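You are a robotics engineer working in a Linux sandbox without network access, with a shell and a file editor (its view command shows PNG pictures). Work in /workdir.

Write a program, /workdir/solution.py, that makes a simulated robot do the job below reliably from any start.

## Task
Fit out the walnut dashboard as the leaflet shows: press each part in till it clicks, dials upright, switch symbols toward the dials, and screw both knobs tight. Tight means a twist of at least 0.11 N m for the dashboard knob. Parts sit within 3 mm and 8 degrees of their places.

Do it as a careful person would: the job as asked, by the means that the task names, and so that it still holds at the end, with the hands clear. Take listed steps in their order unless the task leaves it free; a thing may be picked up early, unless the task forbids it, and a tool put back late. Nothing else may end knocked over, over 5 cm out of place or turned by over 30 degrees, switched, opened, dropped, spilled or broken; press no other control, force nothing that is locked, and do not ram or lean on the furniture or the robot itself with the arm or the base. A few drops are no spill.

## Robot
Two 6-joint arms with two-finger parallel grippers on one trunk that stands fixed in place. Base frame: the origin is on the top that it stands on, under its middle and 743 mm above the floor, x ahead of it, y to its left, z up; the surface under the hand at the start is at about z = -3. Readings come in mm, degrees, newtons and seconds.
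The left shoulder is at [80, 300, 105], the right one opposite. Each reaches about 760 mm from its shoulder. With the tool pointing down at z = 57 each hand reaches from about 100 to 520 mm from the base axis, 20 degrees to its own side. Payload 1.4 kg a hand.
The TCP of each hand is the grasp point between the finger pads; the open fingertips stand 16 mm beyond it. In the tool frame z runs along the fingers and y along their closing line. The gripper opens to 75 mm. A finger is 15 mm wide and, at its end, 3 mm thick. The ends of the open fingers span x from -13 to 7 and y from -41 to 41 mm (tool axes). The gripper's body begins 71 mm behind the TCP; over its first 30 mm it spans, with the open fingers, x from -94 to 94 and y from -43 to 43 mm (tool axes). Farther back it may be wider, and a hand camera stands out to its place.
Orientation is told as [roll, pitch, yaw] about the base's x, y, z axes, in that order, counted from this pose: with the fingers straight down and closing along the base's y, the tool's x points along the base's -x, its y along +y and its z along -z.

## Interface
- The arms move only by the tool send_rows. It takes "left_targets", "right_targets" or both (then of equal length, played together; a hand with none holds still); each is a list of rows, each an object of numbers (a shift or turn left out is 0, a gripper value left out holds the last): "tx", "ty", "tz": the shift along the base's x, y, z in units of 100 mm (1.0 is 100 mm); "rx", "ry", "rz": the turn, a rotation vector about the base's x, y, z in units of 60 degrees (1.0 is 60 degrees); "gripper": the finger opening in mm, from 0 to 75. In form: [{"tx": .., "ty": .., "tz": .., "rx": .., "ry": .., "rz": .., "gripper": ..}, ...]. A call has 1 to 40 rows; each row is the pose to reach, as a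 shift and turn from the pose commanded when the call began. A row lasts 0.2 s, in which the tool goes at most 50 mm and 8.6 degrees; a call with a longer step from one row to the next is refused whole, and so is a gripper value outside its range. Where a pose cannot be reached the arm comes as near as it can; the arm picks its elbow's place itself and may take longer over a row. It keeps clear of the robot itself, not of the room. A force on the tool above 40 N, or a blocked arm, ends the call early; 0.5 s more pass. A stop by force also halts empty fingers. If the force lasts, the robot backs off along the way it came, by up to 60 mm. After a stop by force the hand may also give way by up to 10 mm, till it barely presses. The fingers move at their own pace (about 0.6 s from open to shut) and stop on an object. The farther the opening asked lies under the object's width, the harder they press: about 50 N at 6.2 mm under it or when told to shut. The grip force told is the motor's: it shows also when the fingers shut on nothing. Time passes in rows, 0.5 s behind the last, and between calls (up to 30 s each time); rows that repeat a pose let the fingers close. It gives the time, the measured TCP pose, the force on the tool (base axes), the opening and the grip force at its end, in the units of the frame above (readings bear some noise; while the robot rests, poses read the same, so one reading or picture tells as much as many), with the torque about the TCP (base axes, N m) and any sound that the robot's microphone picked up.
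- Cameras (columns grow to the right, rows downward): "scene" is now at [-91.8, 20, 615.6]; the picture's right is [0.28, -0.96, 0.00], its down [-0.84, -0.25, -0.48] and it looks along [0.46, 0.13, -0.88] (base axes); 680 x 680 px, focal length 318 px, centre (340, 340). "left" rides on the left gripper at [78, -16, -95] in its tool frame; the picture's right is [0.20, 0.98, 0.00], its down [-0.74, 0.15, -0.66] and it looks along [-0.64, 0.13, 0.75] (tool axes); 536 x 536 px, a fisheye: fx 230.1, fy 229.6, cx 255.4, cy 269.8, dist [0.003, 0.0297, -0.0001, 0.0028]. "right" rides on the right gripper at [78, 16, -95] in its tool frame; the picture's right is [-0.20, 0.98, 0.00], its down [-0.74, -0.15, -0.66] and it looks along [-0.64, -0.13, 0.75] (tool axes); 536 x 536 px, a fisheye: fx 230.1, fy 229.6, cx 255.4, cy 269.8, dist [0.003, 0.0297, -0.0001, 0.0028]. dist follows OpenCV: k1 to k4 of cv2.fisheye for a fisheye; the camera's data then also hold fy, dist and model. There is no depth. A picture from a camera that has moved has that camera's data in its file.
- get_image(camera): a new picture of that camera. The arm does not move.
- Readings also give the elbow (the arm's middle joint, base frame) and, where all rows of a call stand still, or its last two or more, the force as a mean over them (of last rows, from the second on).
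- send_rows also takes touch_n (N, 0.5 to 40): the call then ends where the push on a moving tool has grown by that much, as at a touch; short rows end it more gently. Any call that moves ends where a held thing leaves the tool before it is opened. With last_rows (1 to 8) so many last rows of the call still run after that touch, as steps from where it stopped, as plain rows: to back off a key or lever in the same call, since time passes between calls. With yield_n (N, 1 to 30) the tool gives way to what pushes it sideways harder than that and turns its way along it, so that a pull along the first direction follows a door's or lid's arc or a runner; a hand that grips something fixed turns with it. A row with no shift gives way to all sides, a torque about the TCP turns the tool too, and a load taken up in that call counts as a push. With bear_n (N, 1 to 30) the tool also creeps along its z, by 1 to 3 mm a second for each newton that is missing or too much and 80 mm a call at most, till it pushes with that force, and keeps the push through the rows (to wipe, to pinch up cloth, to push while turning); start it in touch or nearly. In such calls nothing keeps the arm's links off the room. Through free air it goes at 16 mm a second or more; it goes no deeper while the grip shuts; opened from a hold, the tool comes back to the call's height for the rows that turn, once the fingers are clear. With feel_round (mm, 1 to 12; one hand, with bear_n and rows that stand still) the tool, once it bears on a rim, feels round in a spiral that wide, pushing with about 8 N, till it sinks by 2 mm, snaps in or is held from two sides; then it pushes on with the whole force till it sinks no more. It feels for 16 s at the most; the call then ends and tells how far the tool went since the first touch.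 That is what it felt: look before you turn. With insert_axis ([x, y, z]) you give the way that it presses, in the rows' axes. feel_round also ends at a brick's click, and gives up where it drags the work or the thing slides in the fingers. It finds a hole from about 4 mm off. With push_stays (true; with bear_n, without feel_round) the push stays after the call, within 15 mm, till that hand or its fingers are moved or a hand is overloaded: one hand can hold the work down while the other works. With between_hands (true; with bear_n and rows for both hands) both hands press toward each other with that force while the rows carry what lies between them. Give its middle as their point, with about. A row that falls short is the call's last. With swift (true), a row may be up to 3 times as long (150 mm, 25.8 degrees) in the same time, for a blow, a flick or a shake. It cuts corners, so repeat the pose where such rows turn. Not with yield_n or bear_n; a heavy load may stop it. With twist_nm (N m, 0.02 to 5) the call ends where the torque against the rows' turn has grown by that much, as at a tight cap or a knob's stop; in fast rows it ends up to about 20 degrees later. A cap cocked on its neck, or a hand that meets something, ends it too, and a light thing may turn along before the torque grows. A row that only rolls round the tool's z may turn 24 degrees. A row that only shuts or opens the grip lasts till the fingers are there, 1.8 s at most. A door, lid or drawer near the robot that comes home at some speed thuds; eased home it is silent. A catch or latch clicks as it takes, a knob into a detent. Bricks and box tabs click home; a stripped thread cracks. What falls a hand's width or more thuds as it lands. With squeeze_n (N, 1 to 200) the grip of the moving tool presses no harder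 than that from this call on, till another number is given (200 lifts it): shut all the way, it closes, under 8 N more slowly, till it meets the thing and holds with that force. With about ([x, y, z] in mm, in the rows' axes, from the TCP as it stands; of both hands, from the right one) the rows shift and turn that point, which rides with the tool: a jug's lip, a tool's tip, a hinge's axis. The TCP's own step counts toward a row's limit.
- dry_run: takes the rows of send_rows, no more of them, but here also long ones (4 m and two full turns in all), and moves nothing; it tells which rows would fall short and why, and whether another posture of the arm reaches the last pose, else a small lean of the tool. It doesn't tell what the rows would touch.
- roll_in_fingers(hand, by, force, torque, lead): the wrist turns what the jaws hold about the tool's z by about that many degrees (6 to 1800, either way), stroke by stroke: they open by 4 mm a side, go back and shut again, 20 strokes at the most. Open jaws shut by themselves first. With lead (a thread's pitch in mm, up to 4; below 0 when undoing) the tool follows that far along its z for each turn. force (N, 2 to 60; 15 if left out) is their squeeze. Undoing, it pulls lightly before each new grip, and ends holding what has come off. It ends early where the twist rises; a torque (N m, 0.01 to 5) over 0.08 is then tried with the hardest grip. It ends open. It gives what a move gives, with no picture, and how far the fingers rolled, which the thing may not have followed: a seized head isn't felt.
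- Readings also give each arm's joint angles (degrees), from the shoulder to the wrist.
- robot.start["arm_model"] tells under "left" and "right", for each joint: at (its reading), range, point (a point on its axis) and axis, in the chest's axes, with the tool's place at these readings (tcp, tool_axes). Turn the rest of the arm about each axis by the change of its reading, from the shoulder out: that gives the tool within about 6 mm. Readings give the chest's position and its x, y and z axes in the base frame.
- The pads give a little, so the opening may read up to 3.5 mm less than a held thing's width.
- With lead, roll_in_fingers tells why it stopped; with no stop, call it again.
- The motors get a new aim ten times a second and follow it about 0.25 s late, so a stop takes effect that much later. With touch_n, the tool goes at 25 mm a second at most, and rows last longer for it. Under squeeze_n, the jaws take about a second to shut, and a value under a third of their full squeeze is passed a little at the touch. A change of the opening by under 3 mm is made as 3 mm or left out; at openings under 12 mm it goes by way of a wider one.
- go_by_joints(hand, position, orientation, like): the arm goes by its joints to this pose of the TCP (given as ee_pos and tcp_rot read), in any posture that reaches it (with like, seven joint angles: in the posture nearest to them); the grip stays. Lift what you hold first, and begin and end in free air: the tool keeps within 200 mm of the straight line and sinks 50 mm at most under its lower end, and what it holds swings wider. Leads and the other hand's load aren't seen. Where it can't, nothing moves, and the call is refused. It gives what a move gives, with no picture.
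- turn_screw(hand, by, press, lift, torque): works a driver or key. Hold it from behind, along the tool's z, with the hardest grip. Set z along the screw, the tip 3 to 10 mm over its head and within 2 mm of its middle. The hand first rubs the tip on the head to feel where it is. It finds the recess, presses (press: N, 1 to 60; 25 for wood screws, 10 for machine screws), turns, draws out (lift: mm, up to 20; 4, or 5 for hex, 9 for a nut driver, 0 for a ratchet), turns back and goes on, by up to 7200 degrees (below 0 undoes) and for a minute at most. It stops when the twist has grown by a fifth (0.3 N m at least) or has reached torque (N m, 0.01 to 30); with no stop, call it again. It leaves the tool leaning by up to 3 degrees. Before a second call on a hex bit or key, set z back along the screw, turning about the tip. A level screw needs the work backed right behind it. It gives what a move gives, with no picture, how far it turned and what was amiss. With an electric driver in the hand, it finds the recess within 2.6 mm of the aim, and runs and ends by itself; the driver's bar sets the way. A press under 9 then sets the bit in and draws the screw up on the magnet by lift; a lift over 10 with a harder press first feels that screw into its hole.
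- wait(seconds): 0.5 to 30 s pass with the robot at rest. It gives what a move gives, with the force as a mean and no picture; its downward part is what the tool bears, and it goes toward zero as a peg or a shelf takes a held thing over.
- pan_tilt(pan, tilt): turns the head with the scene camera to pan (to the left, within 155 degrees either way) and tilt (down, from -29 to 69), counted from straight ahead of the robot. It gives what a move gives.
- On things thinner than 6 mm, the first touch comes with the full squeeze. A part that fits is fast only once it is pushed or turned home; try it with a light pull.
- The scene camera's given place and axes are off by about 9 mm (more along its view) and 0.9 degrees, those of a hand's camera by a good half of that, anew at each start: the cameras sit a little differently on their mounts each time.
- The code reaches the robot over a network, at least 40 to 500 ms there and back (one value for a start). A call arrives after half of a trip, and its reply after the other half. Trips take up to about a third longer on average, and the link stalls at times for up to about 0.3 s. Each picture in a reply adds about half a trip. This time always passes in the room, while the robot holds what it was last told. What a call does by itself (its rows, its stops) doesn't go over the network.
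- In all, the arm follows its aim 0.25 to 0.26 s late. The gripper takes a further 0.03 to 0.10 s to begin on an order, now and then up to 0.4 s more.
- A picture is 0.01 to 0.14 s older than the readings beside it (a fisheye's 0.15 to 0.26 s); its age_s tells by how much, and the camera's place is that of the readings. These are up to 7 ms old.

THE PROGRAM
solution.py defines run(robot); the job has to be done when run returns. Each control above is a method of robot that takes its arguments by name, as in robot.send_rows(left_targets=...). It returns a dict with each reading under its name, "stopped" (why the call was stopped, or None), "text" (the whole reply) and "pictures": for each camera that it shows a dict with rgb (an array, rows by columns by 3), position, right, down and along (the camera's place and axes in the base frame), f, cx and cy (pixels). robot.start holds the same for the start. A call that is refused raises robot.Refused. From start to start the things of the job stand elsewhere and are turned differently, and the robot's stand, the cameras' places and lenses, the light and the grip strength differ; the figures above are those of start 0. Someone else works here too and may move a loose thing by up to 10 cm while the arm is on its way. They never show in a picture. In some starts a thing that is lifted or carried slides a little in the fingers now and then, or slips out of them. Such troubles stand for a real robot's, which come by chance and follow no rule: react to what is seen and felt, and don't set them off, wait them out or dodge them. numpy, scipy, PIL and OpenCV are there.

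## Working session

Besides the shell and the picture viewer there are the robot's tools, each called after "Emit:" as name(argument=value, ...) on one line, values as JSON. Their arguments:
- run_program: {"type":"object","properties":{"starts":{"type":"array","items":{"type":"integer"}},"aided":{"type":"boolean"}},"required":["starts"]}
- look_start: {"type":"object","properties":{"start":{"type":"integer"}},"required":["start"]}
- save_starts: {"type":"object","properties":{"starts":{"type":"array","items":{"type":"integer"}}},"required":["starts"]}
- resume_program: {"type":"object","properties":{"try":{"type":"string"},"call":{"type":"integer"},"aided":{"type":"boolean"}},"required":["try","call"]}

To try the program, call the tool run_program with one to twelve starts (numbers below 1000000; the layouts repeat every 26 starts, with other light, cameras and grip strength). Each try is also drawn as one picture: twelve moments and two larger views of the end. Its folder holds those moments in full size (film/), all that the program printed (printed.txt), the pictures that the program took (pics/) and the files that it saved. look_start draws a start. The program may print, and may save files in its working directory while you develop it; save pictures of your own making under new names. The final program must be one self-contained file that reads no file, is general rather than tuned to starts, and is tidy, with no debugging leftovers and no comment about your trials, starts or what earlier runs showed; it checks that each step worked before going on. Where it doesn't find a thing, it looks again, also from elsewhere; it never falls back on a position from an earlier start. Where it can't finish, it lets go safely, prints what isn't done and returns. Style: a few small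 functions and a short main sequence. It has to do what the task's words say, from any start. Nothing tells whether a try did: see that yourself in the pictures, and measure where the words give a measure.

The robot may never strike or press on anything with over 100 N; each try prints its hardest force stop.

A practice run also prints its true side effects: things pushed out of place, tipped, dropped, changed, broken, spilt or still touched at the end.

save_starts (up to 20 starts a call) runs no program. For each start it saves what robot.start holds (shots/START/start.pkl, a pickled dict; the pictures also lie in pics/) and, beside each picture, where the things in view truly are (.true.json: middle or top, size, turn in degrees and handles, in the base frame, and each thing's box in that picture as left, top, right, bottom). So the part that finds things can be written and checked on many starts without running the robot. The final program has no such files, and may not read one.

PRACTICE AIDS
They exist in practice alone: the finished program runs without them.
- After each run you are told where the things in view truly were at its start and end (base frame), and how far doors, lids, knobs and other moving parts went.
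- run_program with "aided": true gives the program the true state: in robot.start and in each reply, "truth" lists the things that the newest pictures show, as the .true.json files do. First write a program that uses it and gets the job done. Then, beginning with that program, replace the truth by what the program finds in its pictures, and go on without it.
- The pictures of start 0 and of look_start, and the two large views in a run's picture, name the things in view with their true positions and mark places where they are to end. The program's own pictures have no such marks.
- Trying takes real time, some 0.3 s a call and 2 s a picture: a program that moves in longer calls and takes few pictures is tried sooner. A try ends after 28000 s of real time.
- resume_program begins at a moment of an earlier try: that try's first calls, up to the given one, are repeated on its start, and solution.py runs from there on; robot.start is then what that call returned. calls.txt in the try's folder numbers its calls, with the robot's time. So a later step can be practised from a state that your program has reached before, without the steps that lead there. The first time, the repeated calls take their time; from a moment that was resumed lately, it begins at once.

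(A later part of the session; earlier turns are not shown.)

View /workdir/v/a.png

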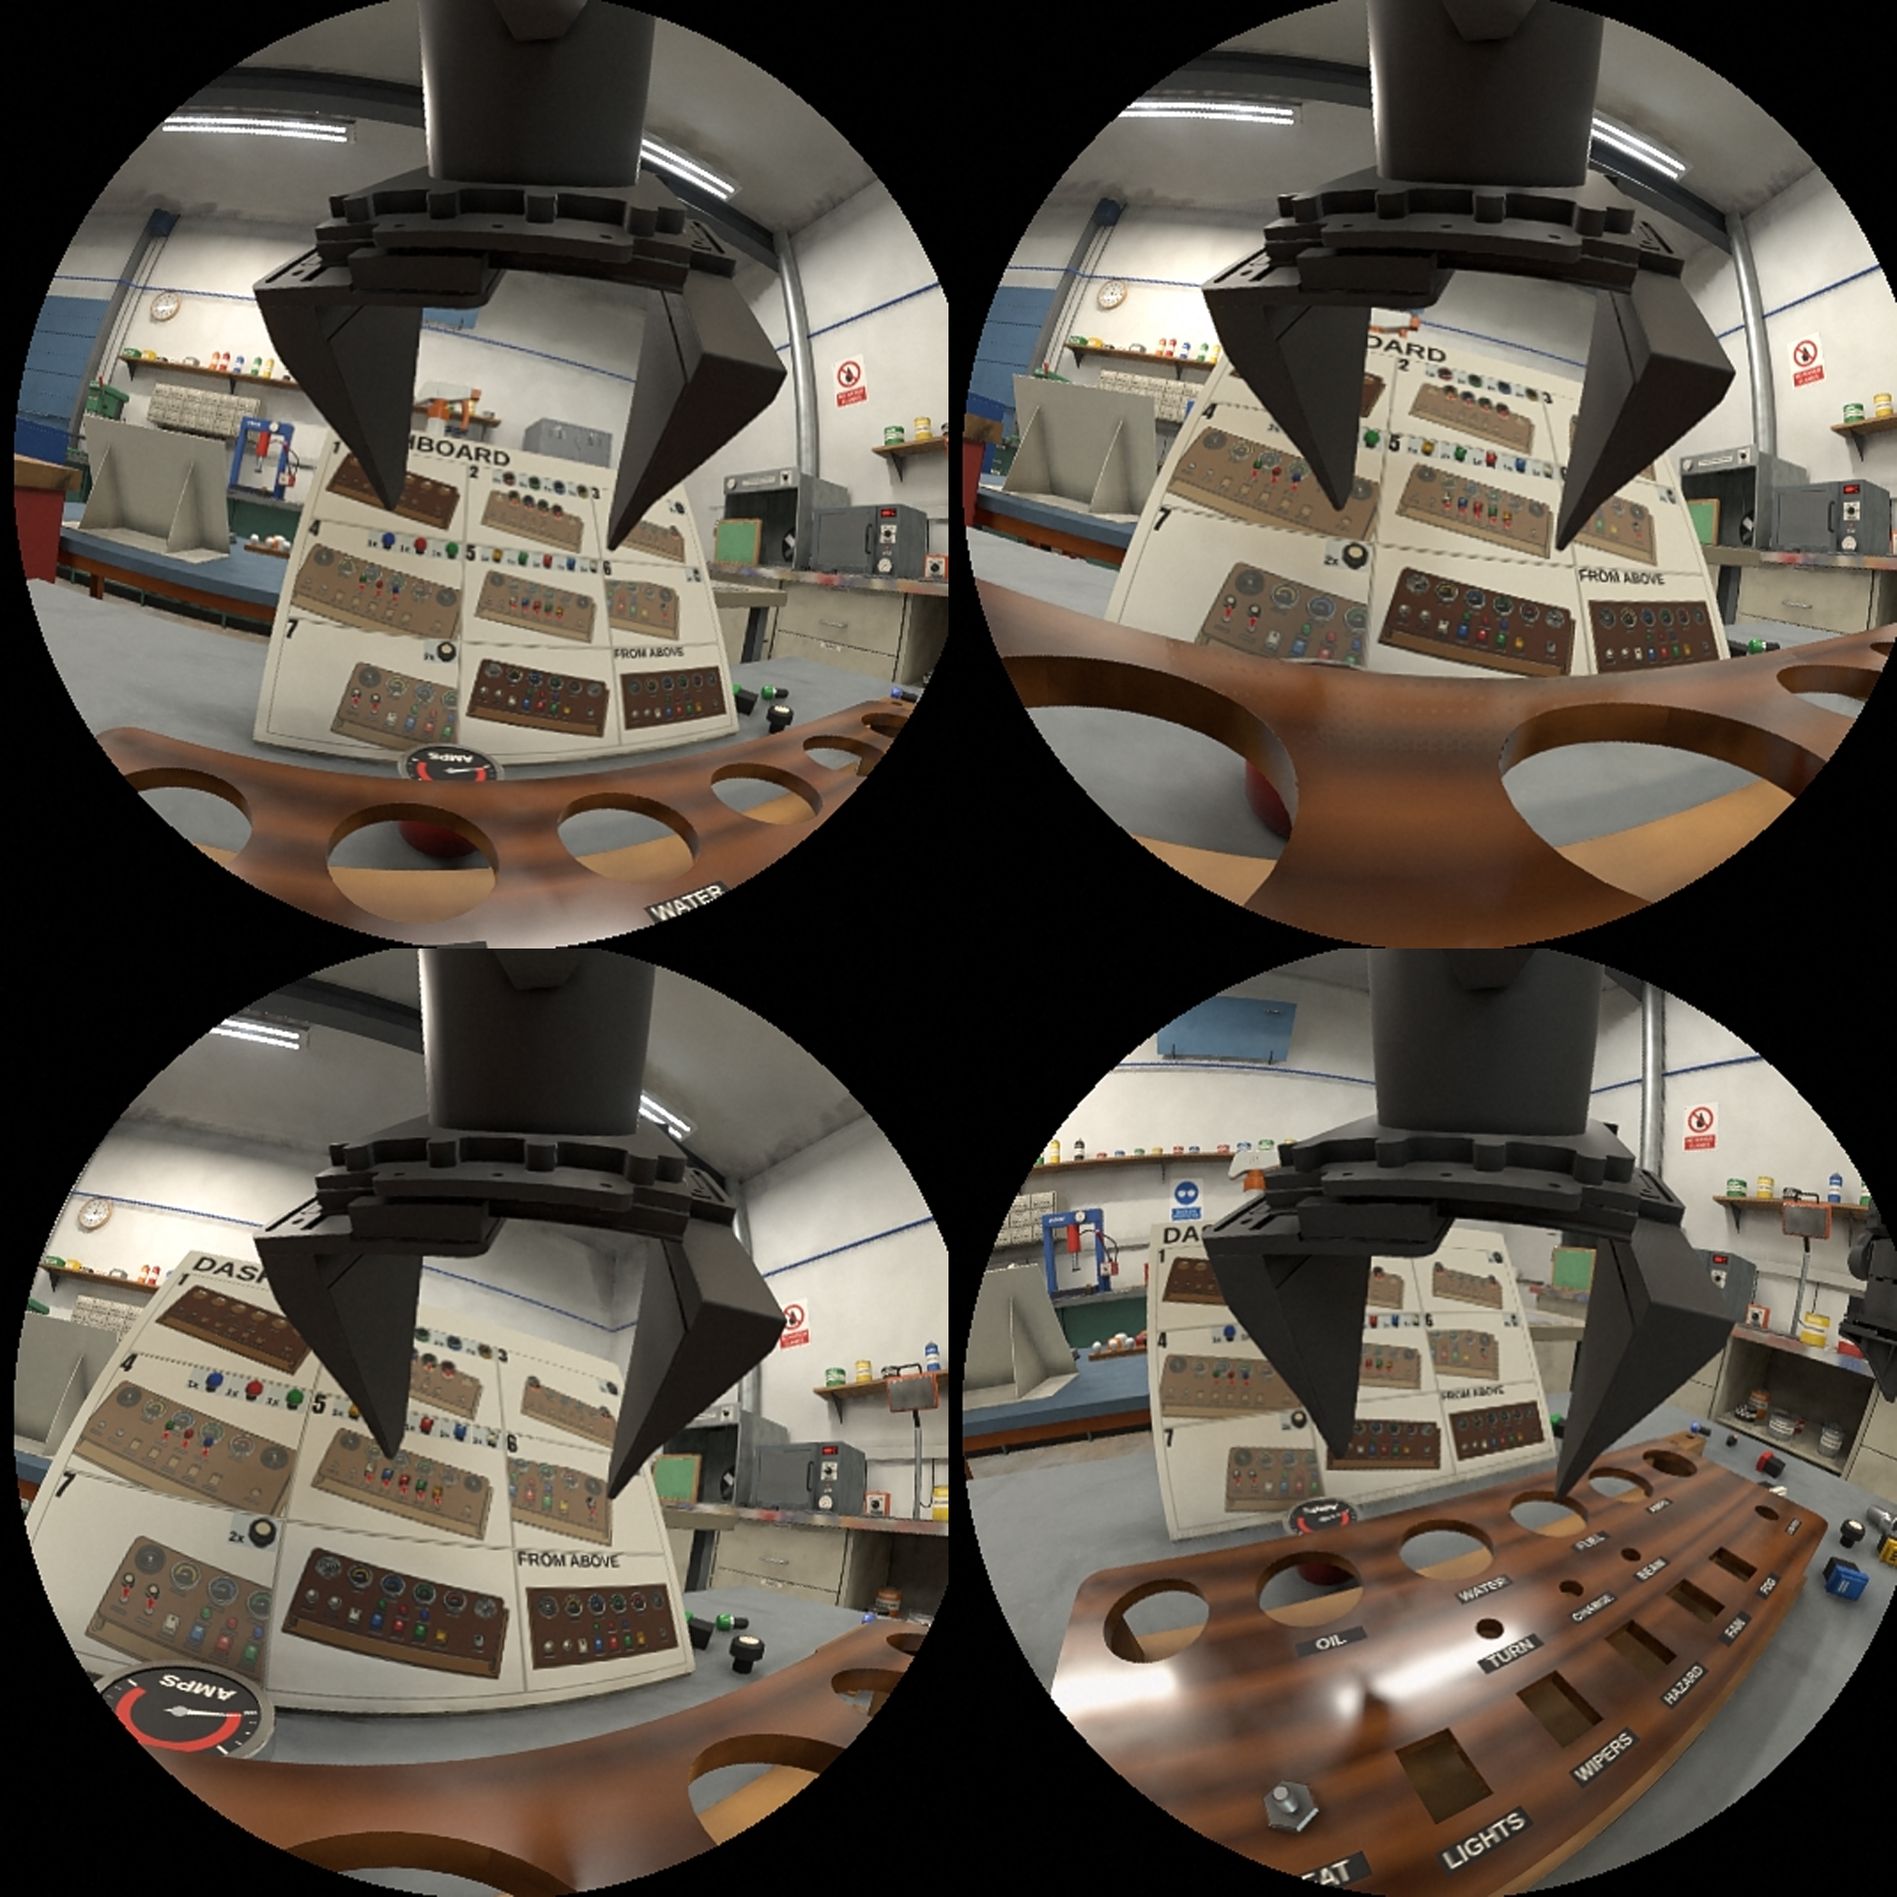

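View /workdir/v/b.png

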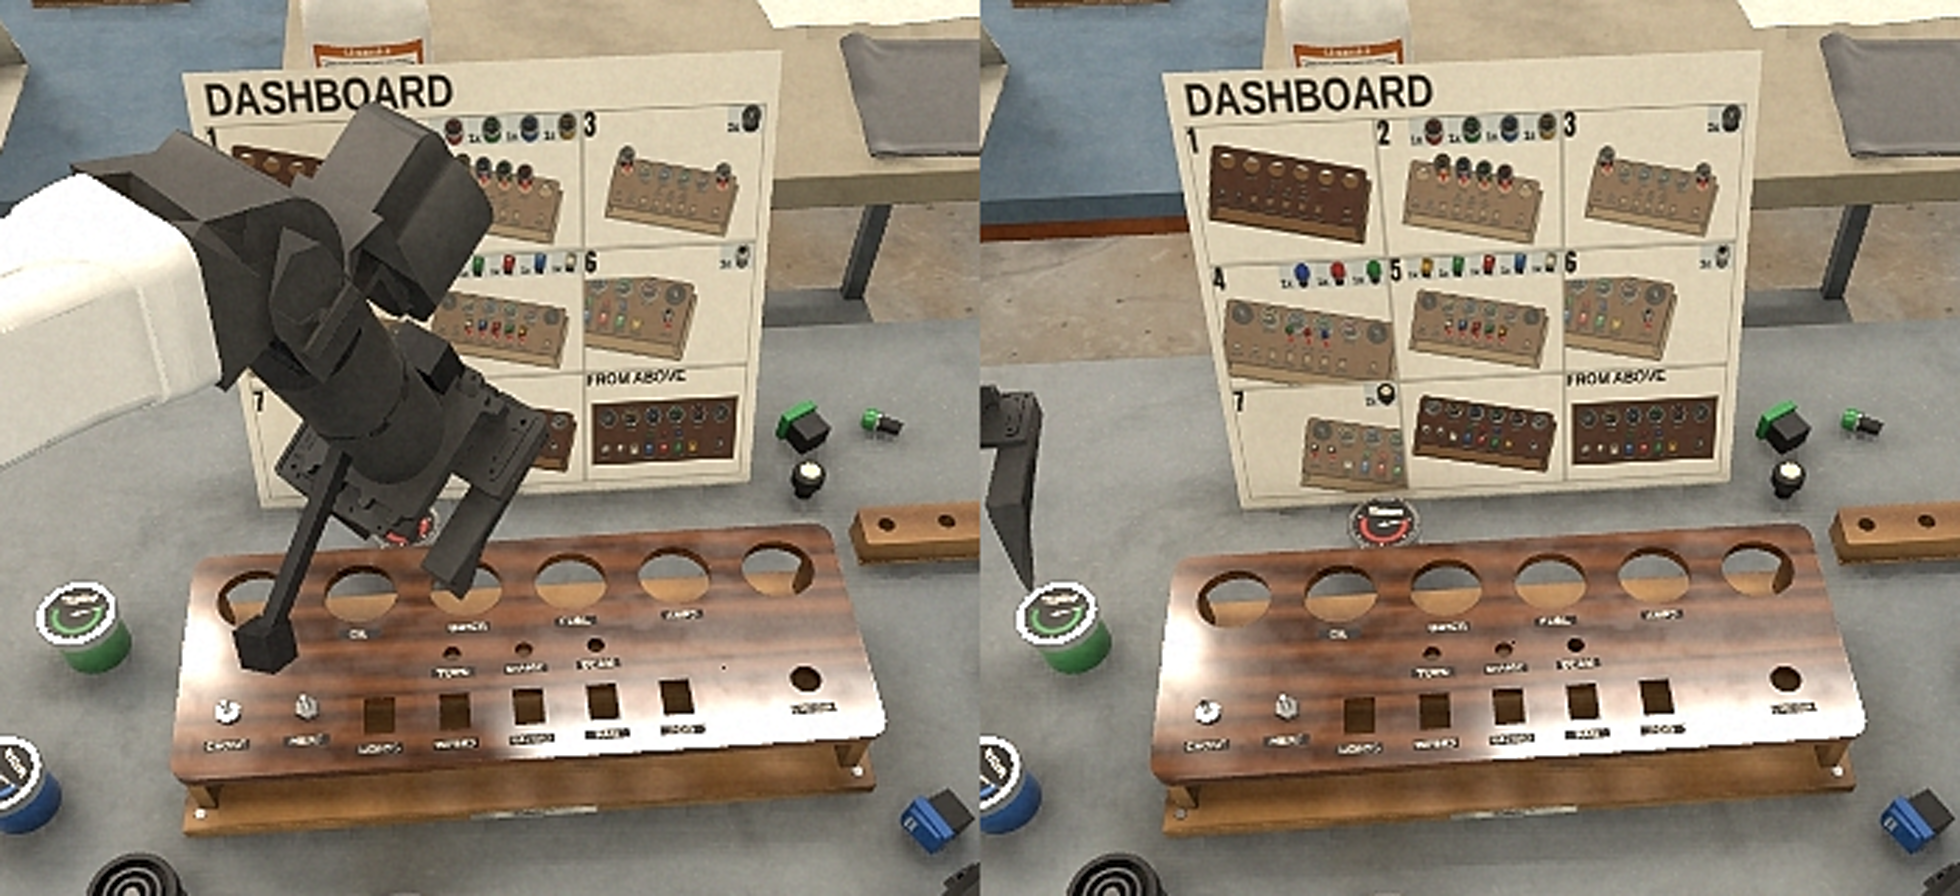

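```bash
mkdir -p /workdir/dev; cd /workdir/dev; cat > kin0.py <<'E'
import numpy as np, cv2, pickle, json
from scipy.spatial.transform import Rotation as Rot
SIDE={'left':1,'right':-1}
LO=np.radians([-148,-88,2,-88,-88,-118]); HI=np.radians([148,118,175,88,88,118])
def rot(v): return Rot.from_rotvec(v).as_matrix()
def rx(a): return rot([a,0,0])
def ry(a): return rot([0,a,0])
def rz(a): return rot([0,0,a])
def pose(p=(0,0,0),R=np.eye(3)):
    T=np.eye(4); T[:3,:3]=R; T[:3,3]=p; return T
inv=np.linalg.inv
DOWN=np.diag([-1.,1,-1])
def ap(T,P): return np.asarray(P)@T[:3,:3].T+T[:3,3]
def fk(hand,q):
    T=pose([60,300*SIDE[hand],105],rz(q[0]))@pose([20,0,0],ry(q[1]))@pose([0,0,264],ry(q[2]-np.radians(13.77)))
    T=T@pose([0,0,252.3],ry(q[3]+np.radians(13.77)))@pose([0,0,74],rx(q[4]))@pose(R=rz(q[5]))@pose([44,0,166.3])
    return T
def ik(hand,T):
    R=T[:3,:3]; W=ap(T,[-44,0,-166.3])-[60,300*SIDE[hand],105]
    a=np.arctan2(W[1],W[0]); M=rz(-a)@R
    s=np.arctan2(M[0,2],M[2,2])%(2*np.pi); q5=-np.arcsin(M[1,2]); q6=np.arctan2(M[1,0],M[1,1])
    r=np.hypot(W[0],W[1])-20-74*np.sin(s); z=W[2]-74*np.cos(s)
    c=(r*r+z*z-264**2-252.3**2)/(2*264*252.3)
    if abs(c)>1: return None
    e=np.arccos(c); q2=np.arctan2(r,z)-np.arctan2(252.3*np.sin(e),264+252.3*c); q3=e+np.radians(13.77)
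    return np.array([a,q2,q3,s-q2-q3,q5,q6])
def ok(q,m=2): return q is not None and np.all(q>LO+np.radians(m)) and np.all(q<HI-np.radians(m))
def read_pose(r,hand): return pose(r[hand+'_ee_pos'],Rot.from_euler('xyz',r[hand+'_tcp_rot'],degrees=True).as_matrix()@DOWN)
def rpy(T): return Rot.from_matrix(T[:3,:3]@DOWN.T).as_euler('xyz',degrees=True)
def cam_pose(p):
    R=np.array([p['right'],p['down'],p['along']]).T
    return pose(p['position'],Rot.from_matrix(R).as_matrix())
K=dict(f=230.1,fy=229.6,cx=255.4,cy=269.8,dist=[0.003,0.0297,-0.0001,0.0028])
def proj(P,k=K):
    P=np.asarray(P,float); r=np.hypot(P[...,0],P[...,1])+1e-12
    if 'dist' not in k: return P[...,:2]/P[...,2:]*k['f']+[k['cx'],k['cy']]
    t=np.arctan2(r,P[...,2]); d=k['dist']; t2=t*t
    s=t*(1+t2*(d[0]+t2*(d[1]+t2*(d[2]+t2*d[3]))))/r
    return np.stack([P[...,0]*s*k['f']+k['cx'],P[...,1]*s*k['fy']+k['cy']],-1)
def rays(uv,k=K):
    uv=np.asarray(uv,float); x=(uv[...,0]-k['cx'])/k['f']; y=(uv[...,1]-k['cy'])/k.get('fy',k['f']); r=np.hypot(x,y)+1e-12
    if 'dist' in k:
        tt=np.linspace(0,1.7,2000); d=k['dist']; t=np.interp(r,tt*(1+d[0]*tt**2+d[1]*tt**4+d[2]*tt**6+d[3]*tt**8),tt)
    else: t=np.arctan(r)
    return np.stack([x/r*np.sin(t),y/r*np.sin(t),np.cos(t)],-1)
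E
cat > t0.py <<'E'
from kin0 import *
np.set_printoptions(suppress=True,precision=4,linewidth=200)
for i in (0,2,5,7):
  s=pickle.load(open(f'../shots/{i}/start.pkl','rb'))
  for h in SIDE:
    T=read_pose(s,h); q=ik(h,T); print(np.degrees(q),s[h+'_joint angles'],abs(fk(h,q)-T).max())
    print((inv(T)@cam_pose(s['pictures'][h]))[:3].ravel())
# triangulate
def tri(obs):
    A=0;b=0
    for f,uv in obs:
        k=json.load(open(f)); C=cam_pose(k); d=C[:3,:3]@rays(uv,k); M=np.eye(3)-np.outer(d,d); A=A+M; b=b+M@C[:3,3]
    return np.linalg.solve(A,b)
D='../runs/004_start5/pics/'
def L(x,y): return (535-(x-965)/1.8,535-(y-965)/1.8)
def S(x,y): return (150+(x-980)/2.8,60+y/2.8)
for l,s in [((1177,1647),(1233,598)),((1333,1617),(1339,593)),((1515,1657),(1431,653)),((1470,1805),(1359,715)),((1762,1590),(1656,697)),((1470,1578),(1446,587))]:
    print(tri([(D+'010_left.json',L(*l)),(D+'000_scene.json',S(*s))]))
E
python3 t0.py
```

```text
[-0.3914 25.6711 77.8697 77.8571  0.3096 -0.3913] [0.4, 25.7, 0.0, 77.8, 77.8, 89.7, 0.4] 9.947598300641403e-14
[  0.2028  -0.7377  -0.6439  78.435    0.9792   0.1537   0.1324 -17.1952   0.0013  -0.6574   0.7535 -94.5232]
[ 0.4617 26.0701 73.7946 81.3334 -0.3076  0.3617] [0.5, 26.0, 0.0, 73.8, 81.3, 89.7, 0.3] 5.684341886080802e-14
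[ -0.2024  -0.7373  -0.6445  77.8607   0.9793  -0.1514  -0.1343  17.1254   0.0015  -0.6583   0.7527 -94.1017]
[-0.4193 25.7855 76.5902 79.0228  0.2102 -0.4192] [0.4, 25.8, 0.0, 76.5, 79.1, 89.8, 0.4] 5.684341886080802e-14
[  0.2014  -0.7394  -0.6424  78.0376   0.9795   0.1515   0.1327 -17.0305  -0.0008  -0.656    0.7548 -94.6628]
[-62.294   21.3606  80.9238  76.8383   0.6931 -62.0013] [-62.3, 21.3, 0.0, 81.0, 76.8, 90.7, -62.0] 1.1368683772161603e-13
[ -0.2047  -0.7393  -0.6415  77.7292   0.9788  -0.1547  -0.1341  17.3921  -0.0001  -0.6553   0.7553 -94.0805]
[-0.334  25.7552 76.4818 78.9607  0.3091 -0.4339] [0.4, 25.8, 0.0, 76.4, 79.0, 89.7, 0.4] 1.1368683772161603e-13
[  0.2022  -0.7393  -0.6423  78.231    0.9793   0.1516   0.1338 -16.963   -0.0016  -0.6561   0.7546 -94.6949]
[-62.2337  21.4103  80.8085  77.2988   0.3705 -61.9358] [-62.2, 21.3, 0.0, 80.9, 77.2, 90.4, -61.9] 1.4210854715202004e-13
[ -0.2037  -0.7385  -0.6427  78.0611   0.979   -0.1535  -0.1339  17.4095   0.0002  -0.6565   0.7543 -93.9514]
[-0.3494 25.8658 76.4677 79.2645  0.2153 -0.5492] [0.4, 25.8, 0.0, 76.6, 79.2, 89.8, 0.5] 5.684341886080802e-14
[  0.2014  -0.7391  -0.6428  78.6303   0.9795   0.1516   0.1325 -17.3649  -0.0005  -0.6563   0.7545 -94.4813]
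[-62.2257  21.4001  80.9079  76.9508   0.7353 -61.9331] [-62.2, 21.4, 0.0, 81.0, 76.9, 90.8, -62.0] 7.105427357601002e-14
[ -0.2033  -0.7395  -0.6417  77.9916   0.9791  -0.1532  -0.1337  17.053    0.0006  -0.6555   0.7552 -94.2049]
[300.0991  93.5669 150.5859]
[326.3079  43.873  117.7589]
[299.0794 -12.4095  87.7591]
[264.9869  34.6346  74.5136]
[ 248.166  -155.3636   83.9593]
[347.2308 -26.0546  90.8381]
```

```bash
cd /workdir/dev; cat > exp1.py <<'E'

HULL=np.array([[x,y,z] for x,y,z in [(0,41,16),(0,-41,16),(96,35,-75),(96,-35,-75),(96,35,-115),(96,-35,-115),(-94,45,-71),(-94,-45,-71),(-94,0,-200)]],float)
def safe(hand,q):
    P=ap(fk(hand,q),HULL)
    return P[:,2].min()>125 and P[:,0].max()<500 and np.hypot(P[:,0]-60,abs(P[:,1])-300).min()>130 and P[:,0].min()>90
class Arm:
    def __init__(s,robot,hand):
        s.robot,s.hand=robot,hand; s.r=robot.start; s.cmd=read_pose(s.r,hand)
    def sync(s,T):
        s.r=s.robot.go_by_joints(hand=s.hand,position=T[:3,3].tolist(),orientation=rpy(T).tolist()); s.cmd=T
    def send(s,Ts,g=None,**kw):
        for i in range(0,len(Ts),40):
            rows=[]
            for T in Ts[i:i+40]:
                d=(T[:3,3]-s.cmd[:3,3])/100; w=Rot.from_matrix(T[:3,:3]@s.cmd[:3,:3].T).as_rotvec(degrees=True)/60
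                rows.append(dict(zip('tx ty tz rx ry rz'.split(),map(float,[*d,*w]))))
                if g is not None: rows[-1]['gripper']=g
            s.r=s.robot.send_rows(**{s.hand+'_targets':rows},**kw); s.cmd=T
            if s.r['stopped'] or 'reach' in s.r['text']: print(s.r['text'])
    def joints(s,q,g=None):
        q0=ik(s.hand,s.cmd); n=1
        while True:
            Ts=[fk(s.hand,q0+(q-q0)*(1-np.cos(np.pi*t))/2) for t in np.linspace(0,1,n+1)]
            if all(np.linalg.norm((a-b)[:3,3])<45 and Rot.from_matrix(a[:3,:3]@b[:3,:3].T).magnitude()<.14 for a,b in zip(Ts,Ts[1:])): break
            n+=1
        s.send(Ts[1:]+Ts[-1:],g)
def run(robot):
    rng=np.random.default_rng(0); log=[]
    arms={h:Arm(robot,h) for h in SIDE}
    for h,a in arms.items():
        a.sync(pose([*a.cmd[:2,3],140],DOWN)); a.joints(np.radians([40*SIDE[h],0,90,60,0,0]))
    for h,a in arms.items():
        X=inv(read_pose(robot.start,h))@cam_pose(robot.start['pictures'][h])
        n=0
        while n<50:
            q=rng.uniform(LO,HI)*.96; q[0]=rng.uniform(-1.3,1.3);q[1]=rng.uniform(-.6,1.2)
            T=fk(h,q); C=T@X
            if not(170<C[2,3]<330 and C[2,2]<-.65) or not ok(q): continue
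            c=ap(inv(C),[310,-90,70]); 
            if np.linalg.norm(c)>330 or np.linalg.norm(proj(c)-[255,150])>110: continue
            q0=ik(h,a.cmd)
            if not all(safe(h,q0+(q-q0)*t) for t in np.linspace(0,1,15)): continue
            a.joints(q,g=[75,75,75,50,30,15,0][n%7]); n+=1
            p=robot.get_image(camera=h)['pictures'][h]
            log.append(dict(hand=h,cmd=a.cmd,q0=q0,r={k:v for k,v in a.r.items() if k!='truth'},pic=p))
            if n%10==0: robot.get_image(camera='scene')
        q=ik(h,a.cmd); q[1]-=.2;q[2]-=.1; a.joints(np.clip(q,LO+.05,HI-.05))
        a.joints(np.radians([40*SIDE[h],0,90,60,0,0]),75)
    pickle.dump(log,open('log.pkl','wb'))
E
cat kin0.py exp1.py > ../solution.py
```

```text
(no output)
```

Emit:
run_program(starts=[5,11])

```text
start 5: the program ran to its end; ended at 374 s after 222 calls; force stops 0; side effects: none; picture: runs/005_start5/film.png
truly, at the start (base frame, mm): oil dial gauge middle [130.0, 42.0, 20.0], turned 60.0 degrees; water dial gauge middle [283.0, 306.0, 20.0], turned 33.0 degrees; fuel dial gauge middle [417.0, 265.0, 20.0], turned 86.0 degrees; amps dial gauge middle [472.0, 15.0, 20.0], turned 79.0 degrees; air vent middle [182.0, 211.0, 20.0], turned 103.0 degrees; air vent middle [342.0, 406.0, 20.0], turned 40.0 degrees; lights switch middle [287.0, -432.0, 10.0], turned -22.0 degrees; wipers switch middle [175.0, -331.0, 10.0], turned -69.0 degrees; hazard switch middle [313.0, -543.0, 10.0], turned 175.0 degrees; fan switch middle [567.0, -343.0, 10.0], turned -154.0 degrees; fog switch middle [122.0, -449.0, 10.0], turned -75.0 degrees; green warning lamp middle [565.0, -416.0, 8.0], turned -125.0 degrees; red warning lamp middle [392.0, -584.0, 8.0], turned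 93.0 degrees; blue warning lamp middle [447.0, -575.0, 8.0], turned -172.0 degrees; cigar lighter middle [138.0, -530.0, 11.0], turned -34.0 degrees; dashboard knob middle [178.0, -430.0, 11.0], turned -95.0 degrees
truly, at the end (base frame, mm): oil dial gauge middle [130.0, 42.0, 20.0], turned 60.0 degrees; water dial gauge middle [283.0, 306.0, 20.0], turned 33.0 degrees; fuel dial gauge middle [417.0, 265.0, 20.0], turned 86.0 degrees; amps dial gauge middle [472.0, 15.0, 20.0], turned 79.0 degrees; air vent middle [182.0, 211.0, 20.0], turned 103.0 degrees; air vent middle [342.0, 406.0, 20.0], turned 40.0 degrees; lights switch middle [287.0, -432.0, 10.0], turned -22.0 degrees; wipers switch middle [175.0, -331.0, 10.0], turned -69.0 degrees; hazard switch middle [313.0, -543.0, 10.0], turned 175.0 degrees; fan switch middle [567.0, -343.0, 10.0], turned -154.0 degrees; fog switch middle [122.0, -449.0, 10.0], turned -75.0 degrees; green warning lamp middle [565.0, -416.0, 8.0], turned -125.0 degrees; red warning lamp middle [392.0, -584.0, 8.0], turned 93.0 degrees; blue warning lamp middle [447.0, -575.0, 8.0], turned -172.0 degrees; cigar lighter middle [138.0, -530.0, 11.0], turned -34.0 degrees; dashboard knob middle [178.0, -430.0, 11.0], turned -95.0 degrees

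start 11: the program ran to its end; ended at 426 s after 221 calls; force stops 0; side effects: none; picture: runs/005_start11/film.png
truly, at the start (base frame, mm): oil dial gauge middle [121.0, -60.0, 21.0], turned -118.0 degrees; water dial gauge middle [472.0, 95.0, 21.0], turned -176.0 degrees; fuel dial gauge middle [147.0, 100.0, 21.0], turned -157.0 degrees; amps dial gauge middle [452.0, -61.0, 21.0], turned -10.0 degrees; air vent middle [554.0, 216.0, 21.0], turned 24.0 degrees; air vent middle [446.0, 212.0, 21.0], turned -4.0 degrees; lights switch middle [313.0, -644.0, 11.0], turned 100.0 degrees; wipers switch middle [150.0, -195.0, 11.0], turned 155.0 degrees; hazard switch middle [380.0, -614.0, 11.0], turned 75.0 degrees; fan switch middle [237.0, -526.0, 11.0], turned -82.0 degrees; fog switch middle [198.0, -703.0, 11.0], turned 51.0 degrees; green warning lamp middle [496.0, -452.0, 8.0], turned 69.0 degrees; red warning lamp middle [377.0, -508.0, 8.0], turned 50.0 degrees; blue warning lamp middle [490.0, -552.0, 8.0], turned -8.0 degrees; cigar lighter middle [327.0, -562.0, 12.0], turned 90.0 degrees; dashboard knob middle [544.0, -675.0, 12.0], turned -3.0 degrees
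truly, at the end (base frame, mm): oil dial gauge middle [121.0, -60.0, 21.0], turned -118.0 degrees; water dial gauge middle [472.0, 95.0, 21.0], turned -176.0 degrees; fuel dial gauge middle [147.0, 100.0, 21.0], turned -157.0 degrees; amps dial gauge middle [452.0, -61.0, 21.0], turned -10.0 degrees; air vent middle [554.0, 216.0, 21.0], turned 24.0 degrees; air vent middle [446.0, 212.0, 21.0], turned -4.0 degrees; lights switch middle [313.0, -644.0, 11.0], turned 100.0 degrees; wipers switch middle [150.0, -195.0, 11.0], turned 155.0 degrees; hazard switch middle [380.0, -614.0, 11.0], turned 75.0 degrees; fan switch middle [237.0, -526.0, 11.0], turned -82.0 degrees; fog switch middle [198.0, -703.0, 11.0], turned 51.0 degrees; green warning lamp middle [496.0, -452.0, 8.0], turned 69.0 degrees; red warning lamp middle [377.0, -508.0, 8.0], turned 50.0 degrees; blue warning lamp middle [490.0, -552.0, 8.0], turned -8.0 degrees; cigar lighter middle [327.0, -562.0, 12.0], turned 90.0 degrees; dashboard knob middle [544.0, -675.0, 12.0], turned -3.0 degrees
```

```bash
df -h /workdir; ls /workdir/runs; du -sh /workdir/runs/*
```

```text
Filesystem      Size  Used Avail Use% Mounted on
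/dev/vda        252G  1.8G   80G   3% /
003_start5
004_start5
005_start11
005_start5
1.4M	/workdir/runs/003_start5
6.9M	/workdir/runs/004_start5
136M	/workdir/runs/005_start11
132M	/workdir/runs/005_start5
```

```bash
cd /workdir/dev; cat > u.py <<'E'
import cv2, numpy as np
np.set_printoptions(suppress=True,precision=2,linewidth=200)
def sheet(ims,cols,path='/workdir/v/a.png',s=1,labels=None):
    out=[]
    for i,m in enumerate(ims):
        m=np.ascontiguousarray(m)
        if m.dtype!=np.uint8: m=np.clip(m,0,255).astype(np.uint8)
        if m.ndim==2: m=cv2.cvtColor(m,cv2.COLOR_GRAY2RGB)
        m=cv2.resize(m,None,fx=s,fy=s,interpolation=cv2.INTER_AREA if s<1 else cv2.INTER_CUBIC)
        cv2.putText(m,str(labels[i] if labels is not None else i),(3,14),0,.5,(255,255,0),1); out.append(m)
    H=max(m.shape[0] for m in out);W=max(m.shape[1] for m in out)
    out=[np.pad(m,((0,H-m.shape[0]),(0,W-m.shape[1]),(0,0))) for m in out]
    while len(out)%cols: out.append(out[0]*0)
    cv2.imwrite(path,np.vstack([np.hstack(out[i:i+cols]) for i in range(0,len(out),cols)])[...,::-1])
E
head -c 1500 ../runs/005_start5/printed.txt; ls -l --time-style=full-iso ../runs/005_start*/{solution.py,log.pkl}; python3 -c "
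from u import *; import pickle
L=pickle.load(open('../runs/005_start5/log.pkl','rb'))
I=list(range(0,14))+list(range(50,64))
sheet([L[i]['pic']['rgb'][:400] for i in I],7,s=.53,labels=I)
"
```

```text
-rw-r--r-- 1 agent agent 86444166 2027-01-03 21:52:34.224149774 +0000 ../runs/005_start11/log.pkl
-rw-r--r-- 1 agent agent     5199 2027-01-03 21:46:51.767821390 +0000 ../runs/005_start11/solution.py
-rw-r--r-- 1 agent agent 86443811 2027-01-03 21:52:04.004148499 +0000 ../runs/005_start5/log.pkl
-rw-r--r-- 1 agent agent     5199 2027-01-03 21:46:51.978416280 +0000 ../runs/005_start5/solution.py
```

View /workdir/v/a.png

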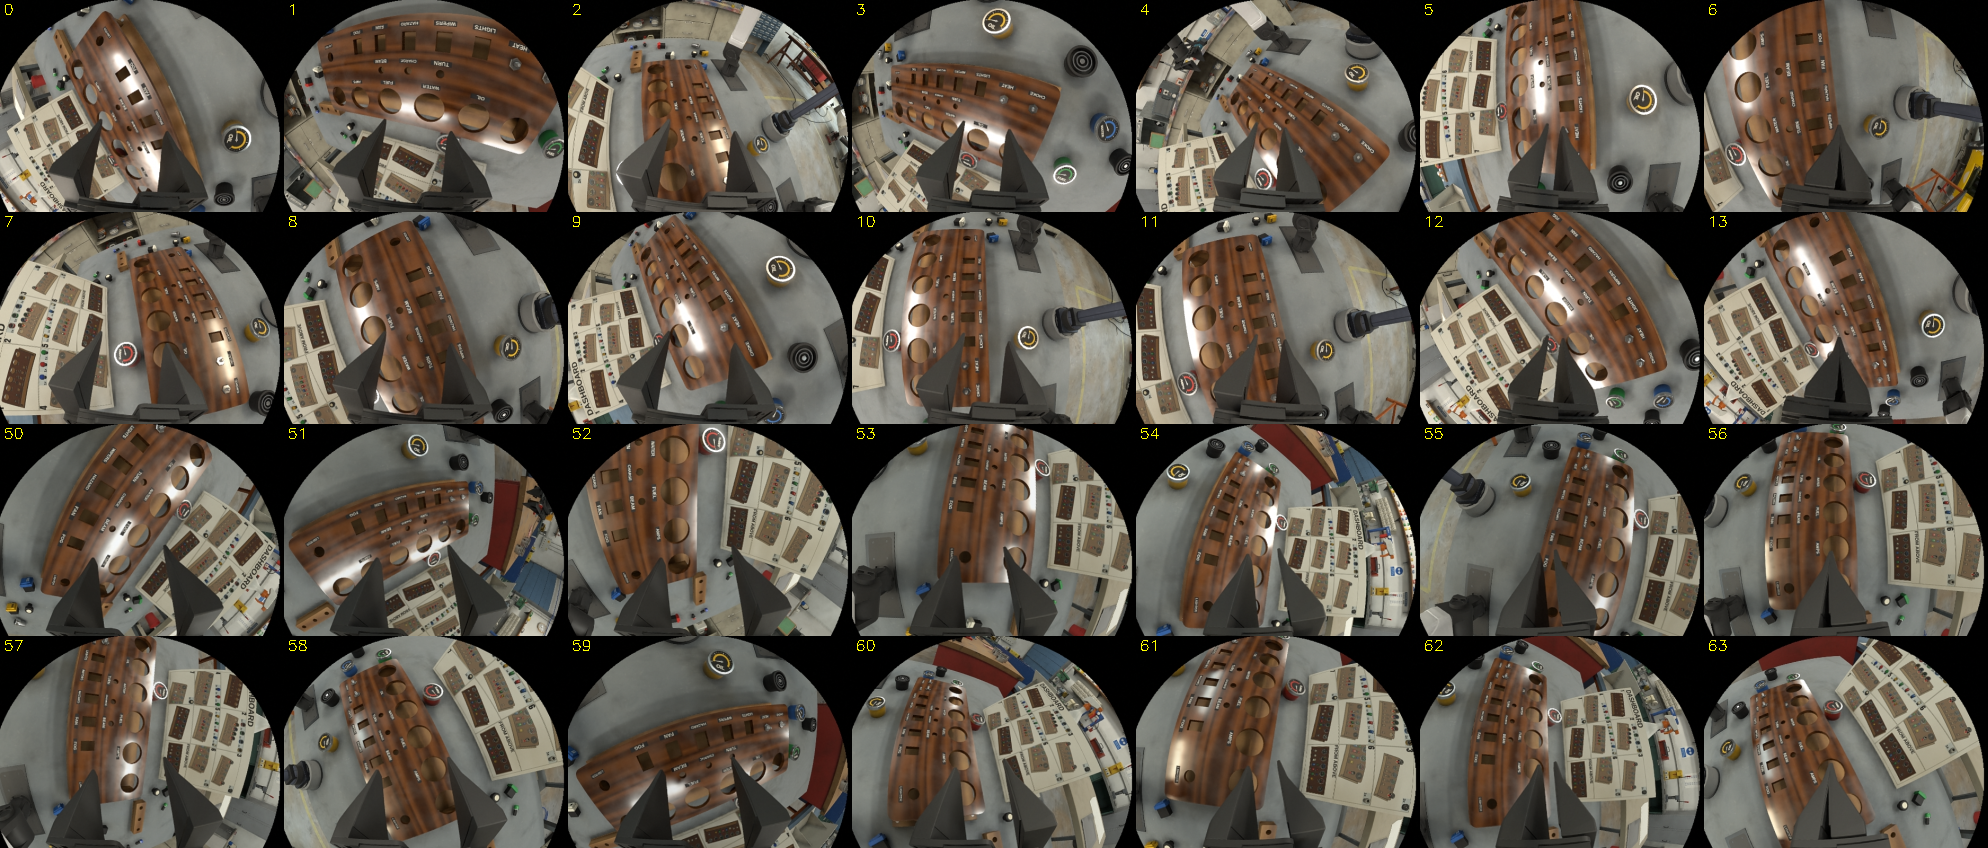

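```bash
cd /workdir/dev; cat > ba1.py <<'E'
import sys
from kin0 import *; from u import *
from scipy.optimize import least_squares
import scipy.sparse as sp
from scipy.sparse.csgraph import connected_components
L=pickle.load(open(f'../runs/{sys.argv[1]}/log.pkl','rb'))
# gripper masks
masks={}
for h in SIDE:
    for g in range(7):
        I=[i for i,l in enumerate(L) if l['hand']==h and max(2,(i%50)%7)==max(2,g)]
        m=np.stack([L[i]['pic']['rgb'].astype(float) for i in I]); sat=(m.max(-1)-m.min(-1)).max(0)
        masks[h,g]=cv2.erode(cv2.morphologyEx(((sat>25)).astype(np.uint8),cv2.MORPH_CLOSE,np.ones((5,5))),np.ones((9,9))); masks[h,g][370:]=0
sift=cv2.SIFT_create(contrastThreshold=.02); F=[]
S=.6
gx,gy=np.meshgrid(np.arange(60,560,S),np.arange(-450,300,S)); G=np.stack([gx,gy,gx*0+75],-1)
for i,l in enumerate(L):
    C=cam_pose(l['pic']); uv=proj(ap(inv(C),G)).astype(np.float32)
    im=cv2.remap(cv2.cvtColor(l['pic']['rgb'],cv2.COLOR_RGB2GRAY),uv,None,cv2.INTER_CUBIC); m=cv2.remap(masks[l['hand'],(i%50)%7],uv,None,cv2.INTER_NEAREST)
    k,d=sift.detectAndCompute(im,m); xy=np.array([p.pt for p in k])*S+[60,-450]
    F.append((xy,d,proj(ap(inv(C),np.c_[xy,xy[:,0]*0+75])),np.array([p.size for p in k])))
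off=np.cumsum([0]+[len(f[0]) for f in F]); E=[]; bf=cv2.BFMatcher()
for i in range(len(L)):
    for j in range(i):
        m=np.array([(a.queryIdx,a.trainIdx) for a,b in bf.knnMatch(F[i][1],F[j][1],2) if a.distance<.75*b.distance]).reshape(-1,2).astype(int)
        m=m[(np.linalg.norm(F[i][0][m[:,0]]-F[j][0][m[:,1]],axis=1)<60)&(F[i][3][m[:,0]]<20)]
        if len(m)<15: continue
        H,inl=cv2.findHomography(F[i][0][m[:,0]],F[j][0][m[:,1]],cv2.RANSAC,1.)
        if inl.sum()>=15: E.append(m[inl[:,0]>0]+[off[i],off[j]])
E=np.vstack(E); n,lab=connected_components(sp.coo_matrix((np.ones(len(E)),E.T),shape=(off[-1],)*2),directed=False)
cam=np.repeat(np.arange(len(L)),np.diff(off)); UV=np.vstack([f[2] for f in F]); XY=np.vstack([f[0] for f in F])
cnt=np.bincount(lab); good=[t for t in np.where(cnt>=5)[0] if len(set(cam[lab==t]))>=.9*cnt[t]]
sel=np.isin(lab,good); _,pt=np.unique(lab[sel],return_inverse=True)
print(len(good),sel.sum(),np.bincount(cam[sel]))
P0=np.array([np.r_[XY[sel][pt==t].mean(0),75] for t in range(pt.max()+1)])
pickle.dump((cam[sel],pt,UV[sel],P0,masks),open(f'tr_{sys.argv[1]}.pkl','wb'))
E
time (python3 ba1.py 005_start5 & python3 ba1.py 005_start11; wait)
```

```text
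1737 31121 [147 308 218 276 278 286 345 272 346 317 357 346 312 330 262 258 395 340 351 195 380 398 360 244 312 269 335 285 296 367 241 350 275 228 322 346 369 282 310 246 244 368 228 377 263 261 250 143 384
 104 363 328 306 331 368 433 321 368 325 336 166 242 302 244 345 273 305 292 471 375 423 366 147 167 417 351 369 392 292 261 286 442 313 217 381 362 407 443 152 298 346 190 446 437 285 417 317 367
 290 270]
1762 29040 [162 307 207 213 131 257 305 166 428 259 308 384 272 318 302 252 324 353 256 198 319 307 352 207 324 212 261 232 262 277 246 275 152 227 197 297 281 235 310 259 137 254 365 201 236 141 188 225 135
 274 331 281 299 303 335 432 355 410 277 386 348 322 203 305 345 273 346 396 378 227 386 451 443 342 183 227 339 436 329 330 303 206 228 389 362 363 352 358 367 381 245 333 313 135 297 289 250 386
 329 346]
real	2m26.908s
user	4m45.096s
sys	0m3.603s
```

```bash
cd /workdir/dev; cat > ba2.py <<'E'
import sys
from kin0 import *; from u import *
import scipy.sparse as sp, scipy.sparse.linalg as sl
L=pickle.load(open(f'../runs/{sys.argv[1]}/log.pkl','rb'))
cam,pt,UV,P,masks=pickle.load(open(f'tr_{sys.argv[1]}.pkl','rb'))
C0=np.array([cam_pose(l['pic']) for l in L]); n=len(L); D=np.zeros((n,6))
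def cams(D):
    C=C0.copy(); C[:,:3,:3]=Rot.from_rotvec(D[:,3:]/100).as_matrix()@C0[:,:3,:3]; C[:,:3,3]+=D[:,:3]; return C
def res(D,P):
    C=cams(D); return proj(np.einsum('nji,nj->ni',C[cam,:3,:3],P[pt]-C[cam,:3,3]))-UV
N=len(cam)
for it in range(30):
    r=res(D,P); e=np.linalg.norm(r,axis=1); w=1/np.sqrt(1+(e/max(.4,10*.6**it))**2)
    Jc=np.stack([(res(D+1e-4*np.eye(6)[k],P)-r)/1e-4 for k in range(6)],-1)*w[:,None,None]; Jp=np.stack([(res(D,P+1e-4*np.eye(3)[k])-r)/1e-4 for k in range(3)],-1)*w[:,None,None]
    A=sp.bsr_matrix((Jc,cam,np.arange(N+1)),shape=(2*N,6*n)).tocsr(); B=sp.bsr_matrix((Jp,pt,np.arange(N+1))).tocsr(); rr=(r*w[:,None]).ravel()
    V=np.zeros((len(P),3,3)); np.add.at(V,pt,np.einsum('nij,nik->njk',Jp,Jp)); Vi=sp.block_diag(inv(V+1e-3*np.eye(3))).tocsr(); W=A.T@B
    pr=np.tile([1e-3]*3+[1e-4]*3,n)
    dc=np.linalg.solve((A.T@A-W@Vi@W.T).toarray()+np.diag(pr),-A.T@rr+W@Vi@(B.T@rr)-pr*D.ravel()); dp=Vi@(-B.T@rr-W.T@dc)
    D+=dc.reshape(-1,6); P=P+dp.reshape(-1,3)
print(np.median(e),np.mean(e<1))
best=0
for _ in range(3000):
    a,b,c=P[np.random.choice(len(P),3,False)]; nn=np.cross(b-a,c-a); nn/=np.linalg.norm(nn); m=abs((P-a)@nn)<.5
    if m.sum()>best: best=m.sum(); M=m
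c=P[M].mean(0); nn=np.linalg.svd(P[M]-c)[2][2]; nn*=np.sign(nn[2]); print(best,c,nn,np.std((P[M]-c)@nn))
x=np.cross([0,1,0],nn); x/=np.linalg.norm(x); B=pose(c,np.array([x,np.cross(nn,x),nn]).T); C=cams(D)
S=.3; gy,gx=np.meshgrid(-np.arange(-290,290,S),-np.arange(-130,130,S)); G=ap(B,np.stack([gx,gy,gx*0],-1)); st=[]
for i,l in enumerate(L):
    uv=proj(ap(inv(C[i]),G)).astype(np.float32); im=cv2.remap(l['pic']['rgb'],uv,None,cv2.INTER_CUBIC).astype(np.float16); m=cv2.remap(masks[l['hand'],(i%50)%7],uv,None,cv2.INTER_NEAREST)
    d=np.linalg.norm(G-C[i,:3,3],axis=-1); w=m*(100/d)**8/(1+(cv2.blur(im[...,2].astype(np.float32),(40,40))/60)**4); st=[(st[0] if st else 0)+im*w[...,None],(st[1] if st else 0)+w]
cv2.imwrite(f'../v/mos{sys.argv[1]}.png',np.clip(1.5*st[0]/(st[1][...,None]+1e-12),0,255)[...,::-1].astype(np.uint8))
pickle.dump((C,B,P),open(f'ba_{sys.argv[1]}.pkl','wb'))
print(D[:50].mean(0),D[:50].std(0),D[50:].mean(0),D[50:].std(0))
E
export OMP_NUM_THREADS=1; time (python3 ba2.py 005_start5 & python3 ba2.py 005_start11; wait)
```

```text
0.2420746750869217 0.9488980716253443
664 [ 267.22 -152.33   86.94] [ 0.02 -0.    1.  ] 0.24428019859168995
[ 2.09 -1.68 -1.23 -2.32  2.42 -0.42] [5.32 4.73 3.25 0.74 0.8  0.87] [-4.17  0.92  4.17  0.24 -1.9   3.65] [5.92 4.84 3.13 1.52 2.27 1.28]
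0.22968286252447007 0.9566851964911153
909 [282.33 -56.49  84.51] [0.01 0.02 1.  ] 0.2077493281639144
[-1.51 -3.34 -0.27  3.6   3.7   1.65] [2.08 3.27 2.56 0.79 1.34 1.04] [ 0.04  2.22  3.14 -3.07 -2.46 -0.84] [5.64 5.12 3.21 1.63 1.04 0.82]
real	0m21.866s
user	0m40.628s
sys	0m2.715s
```

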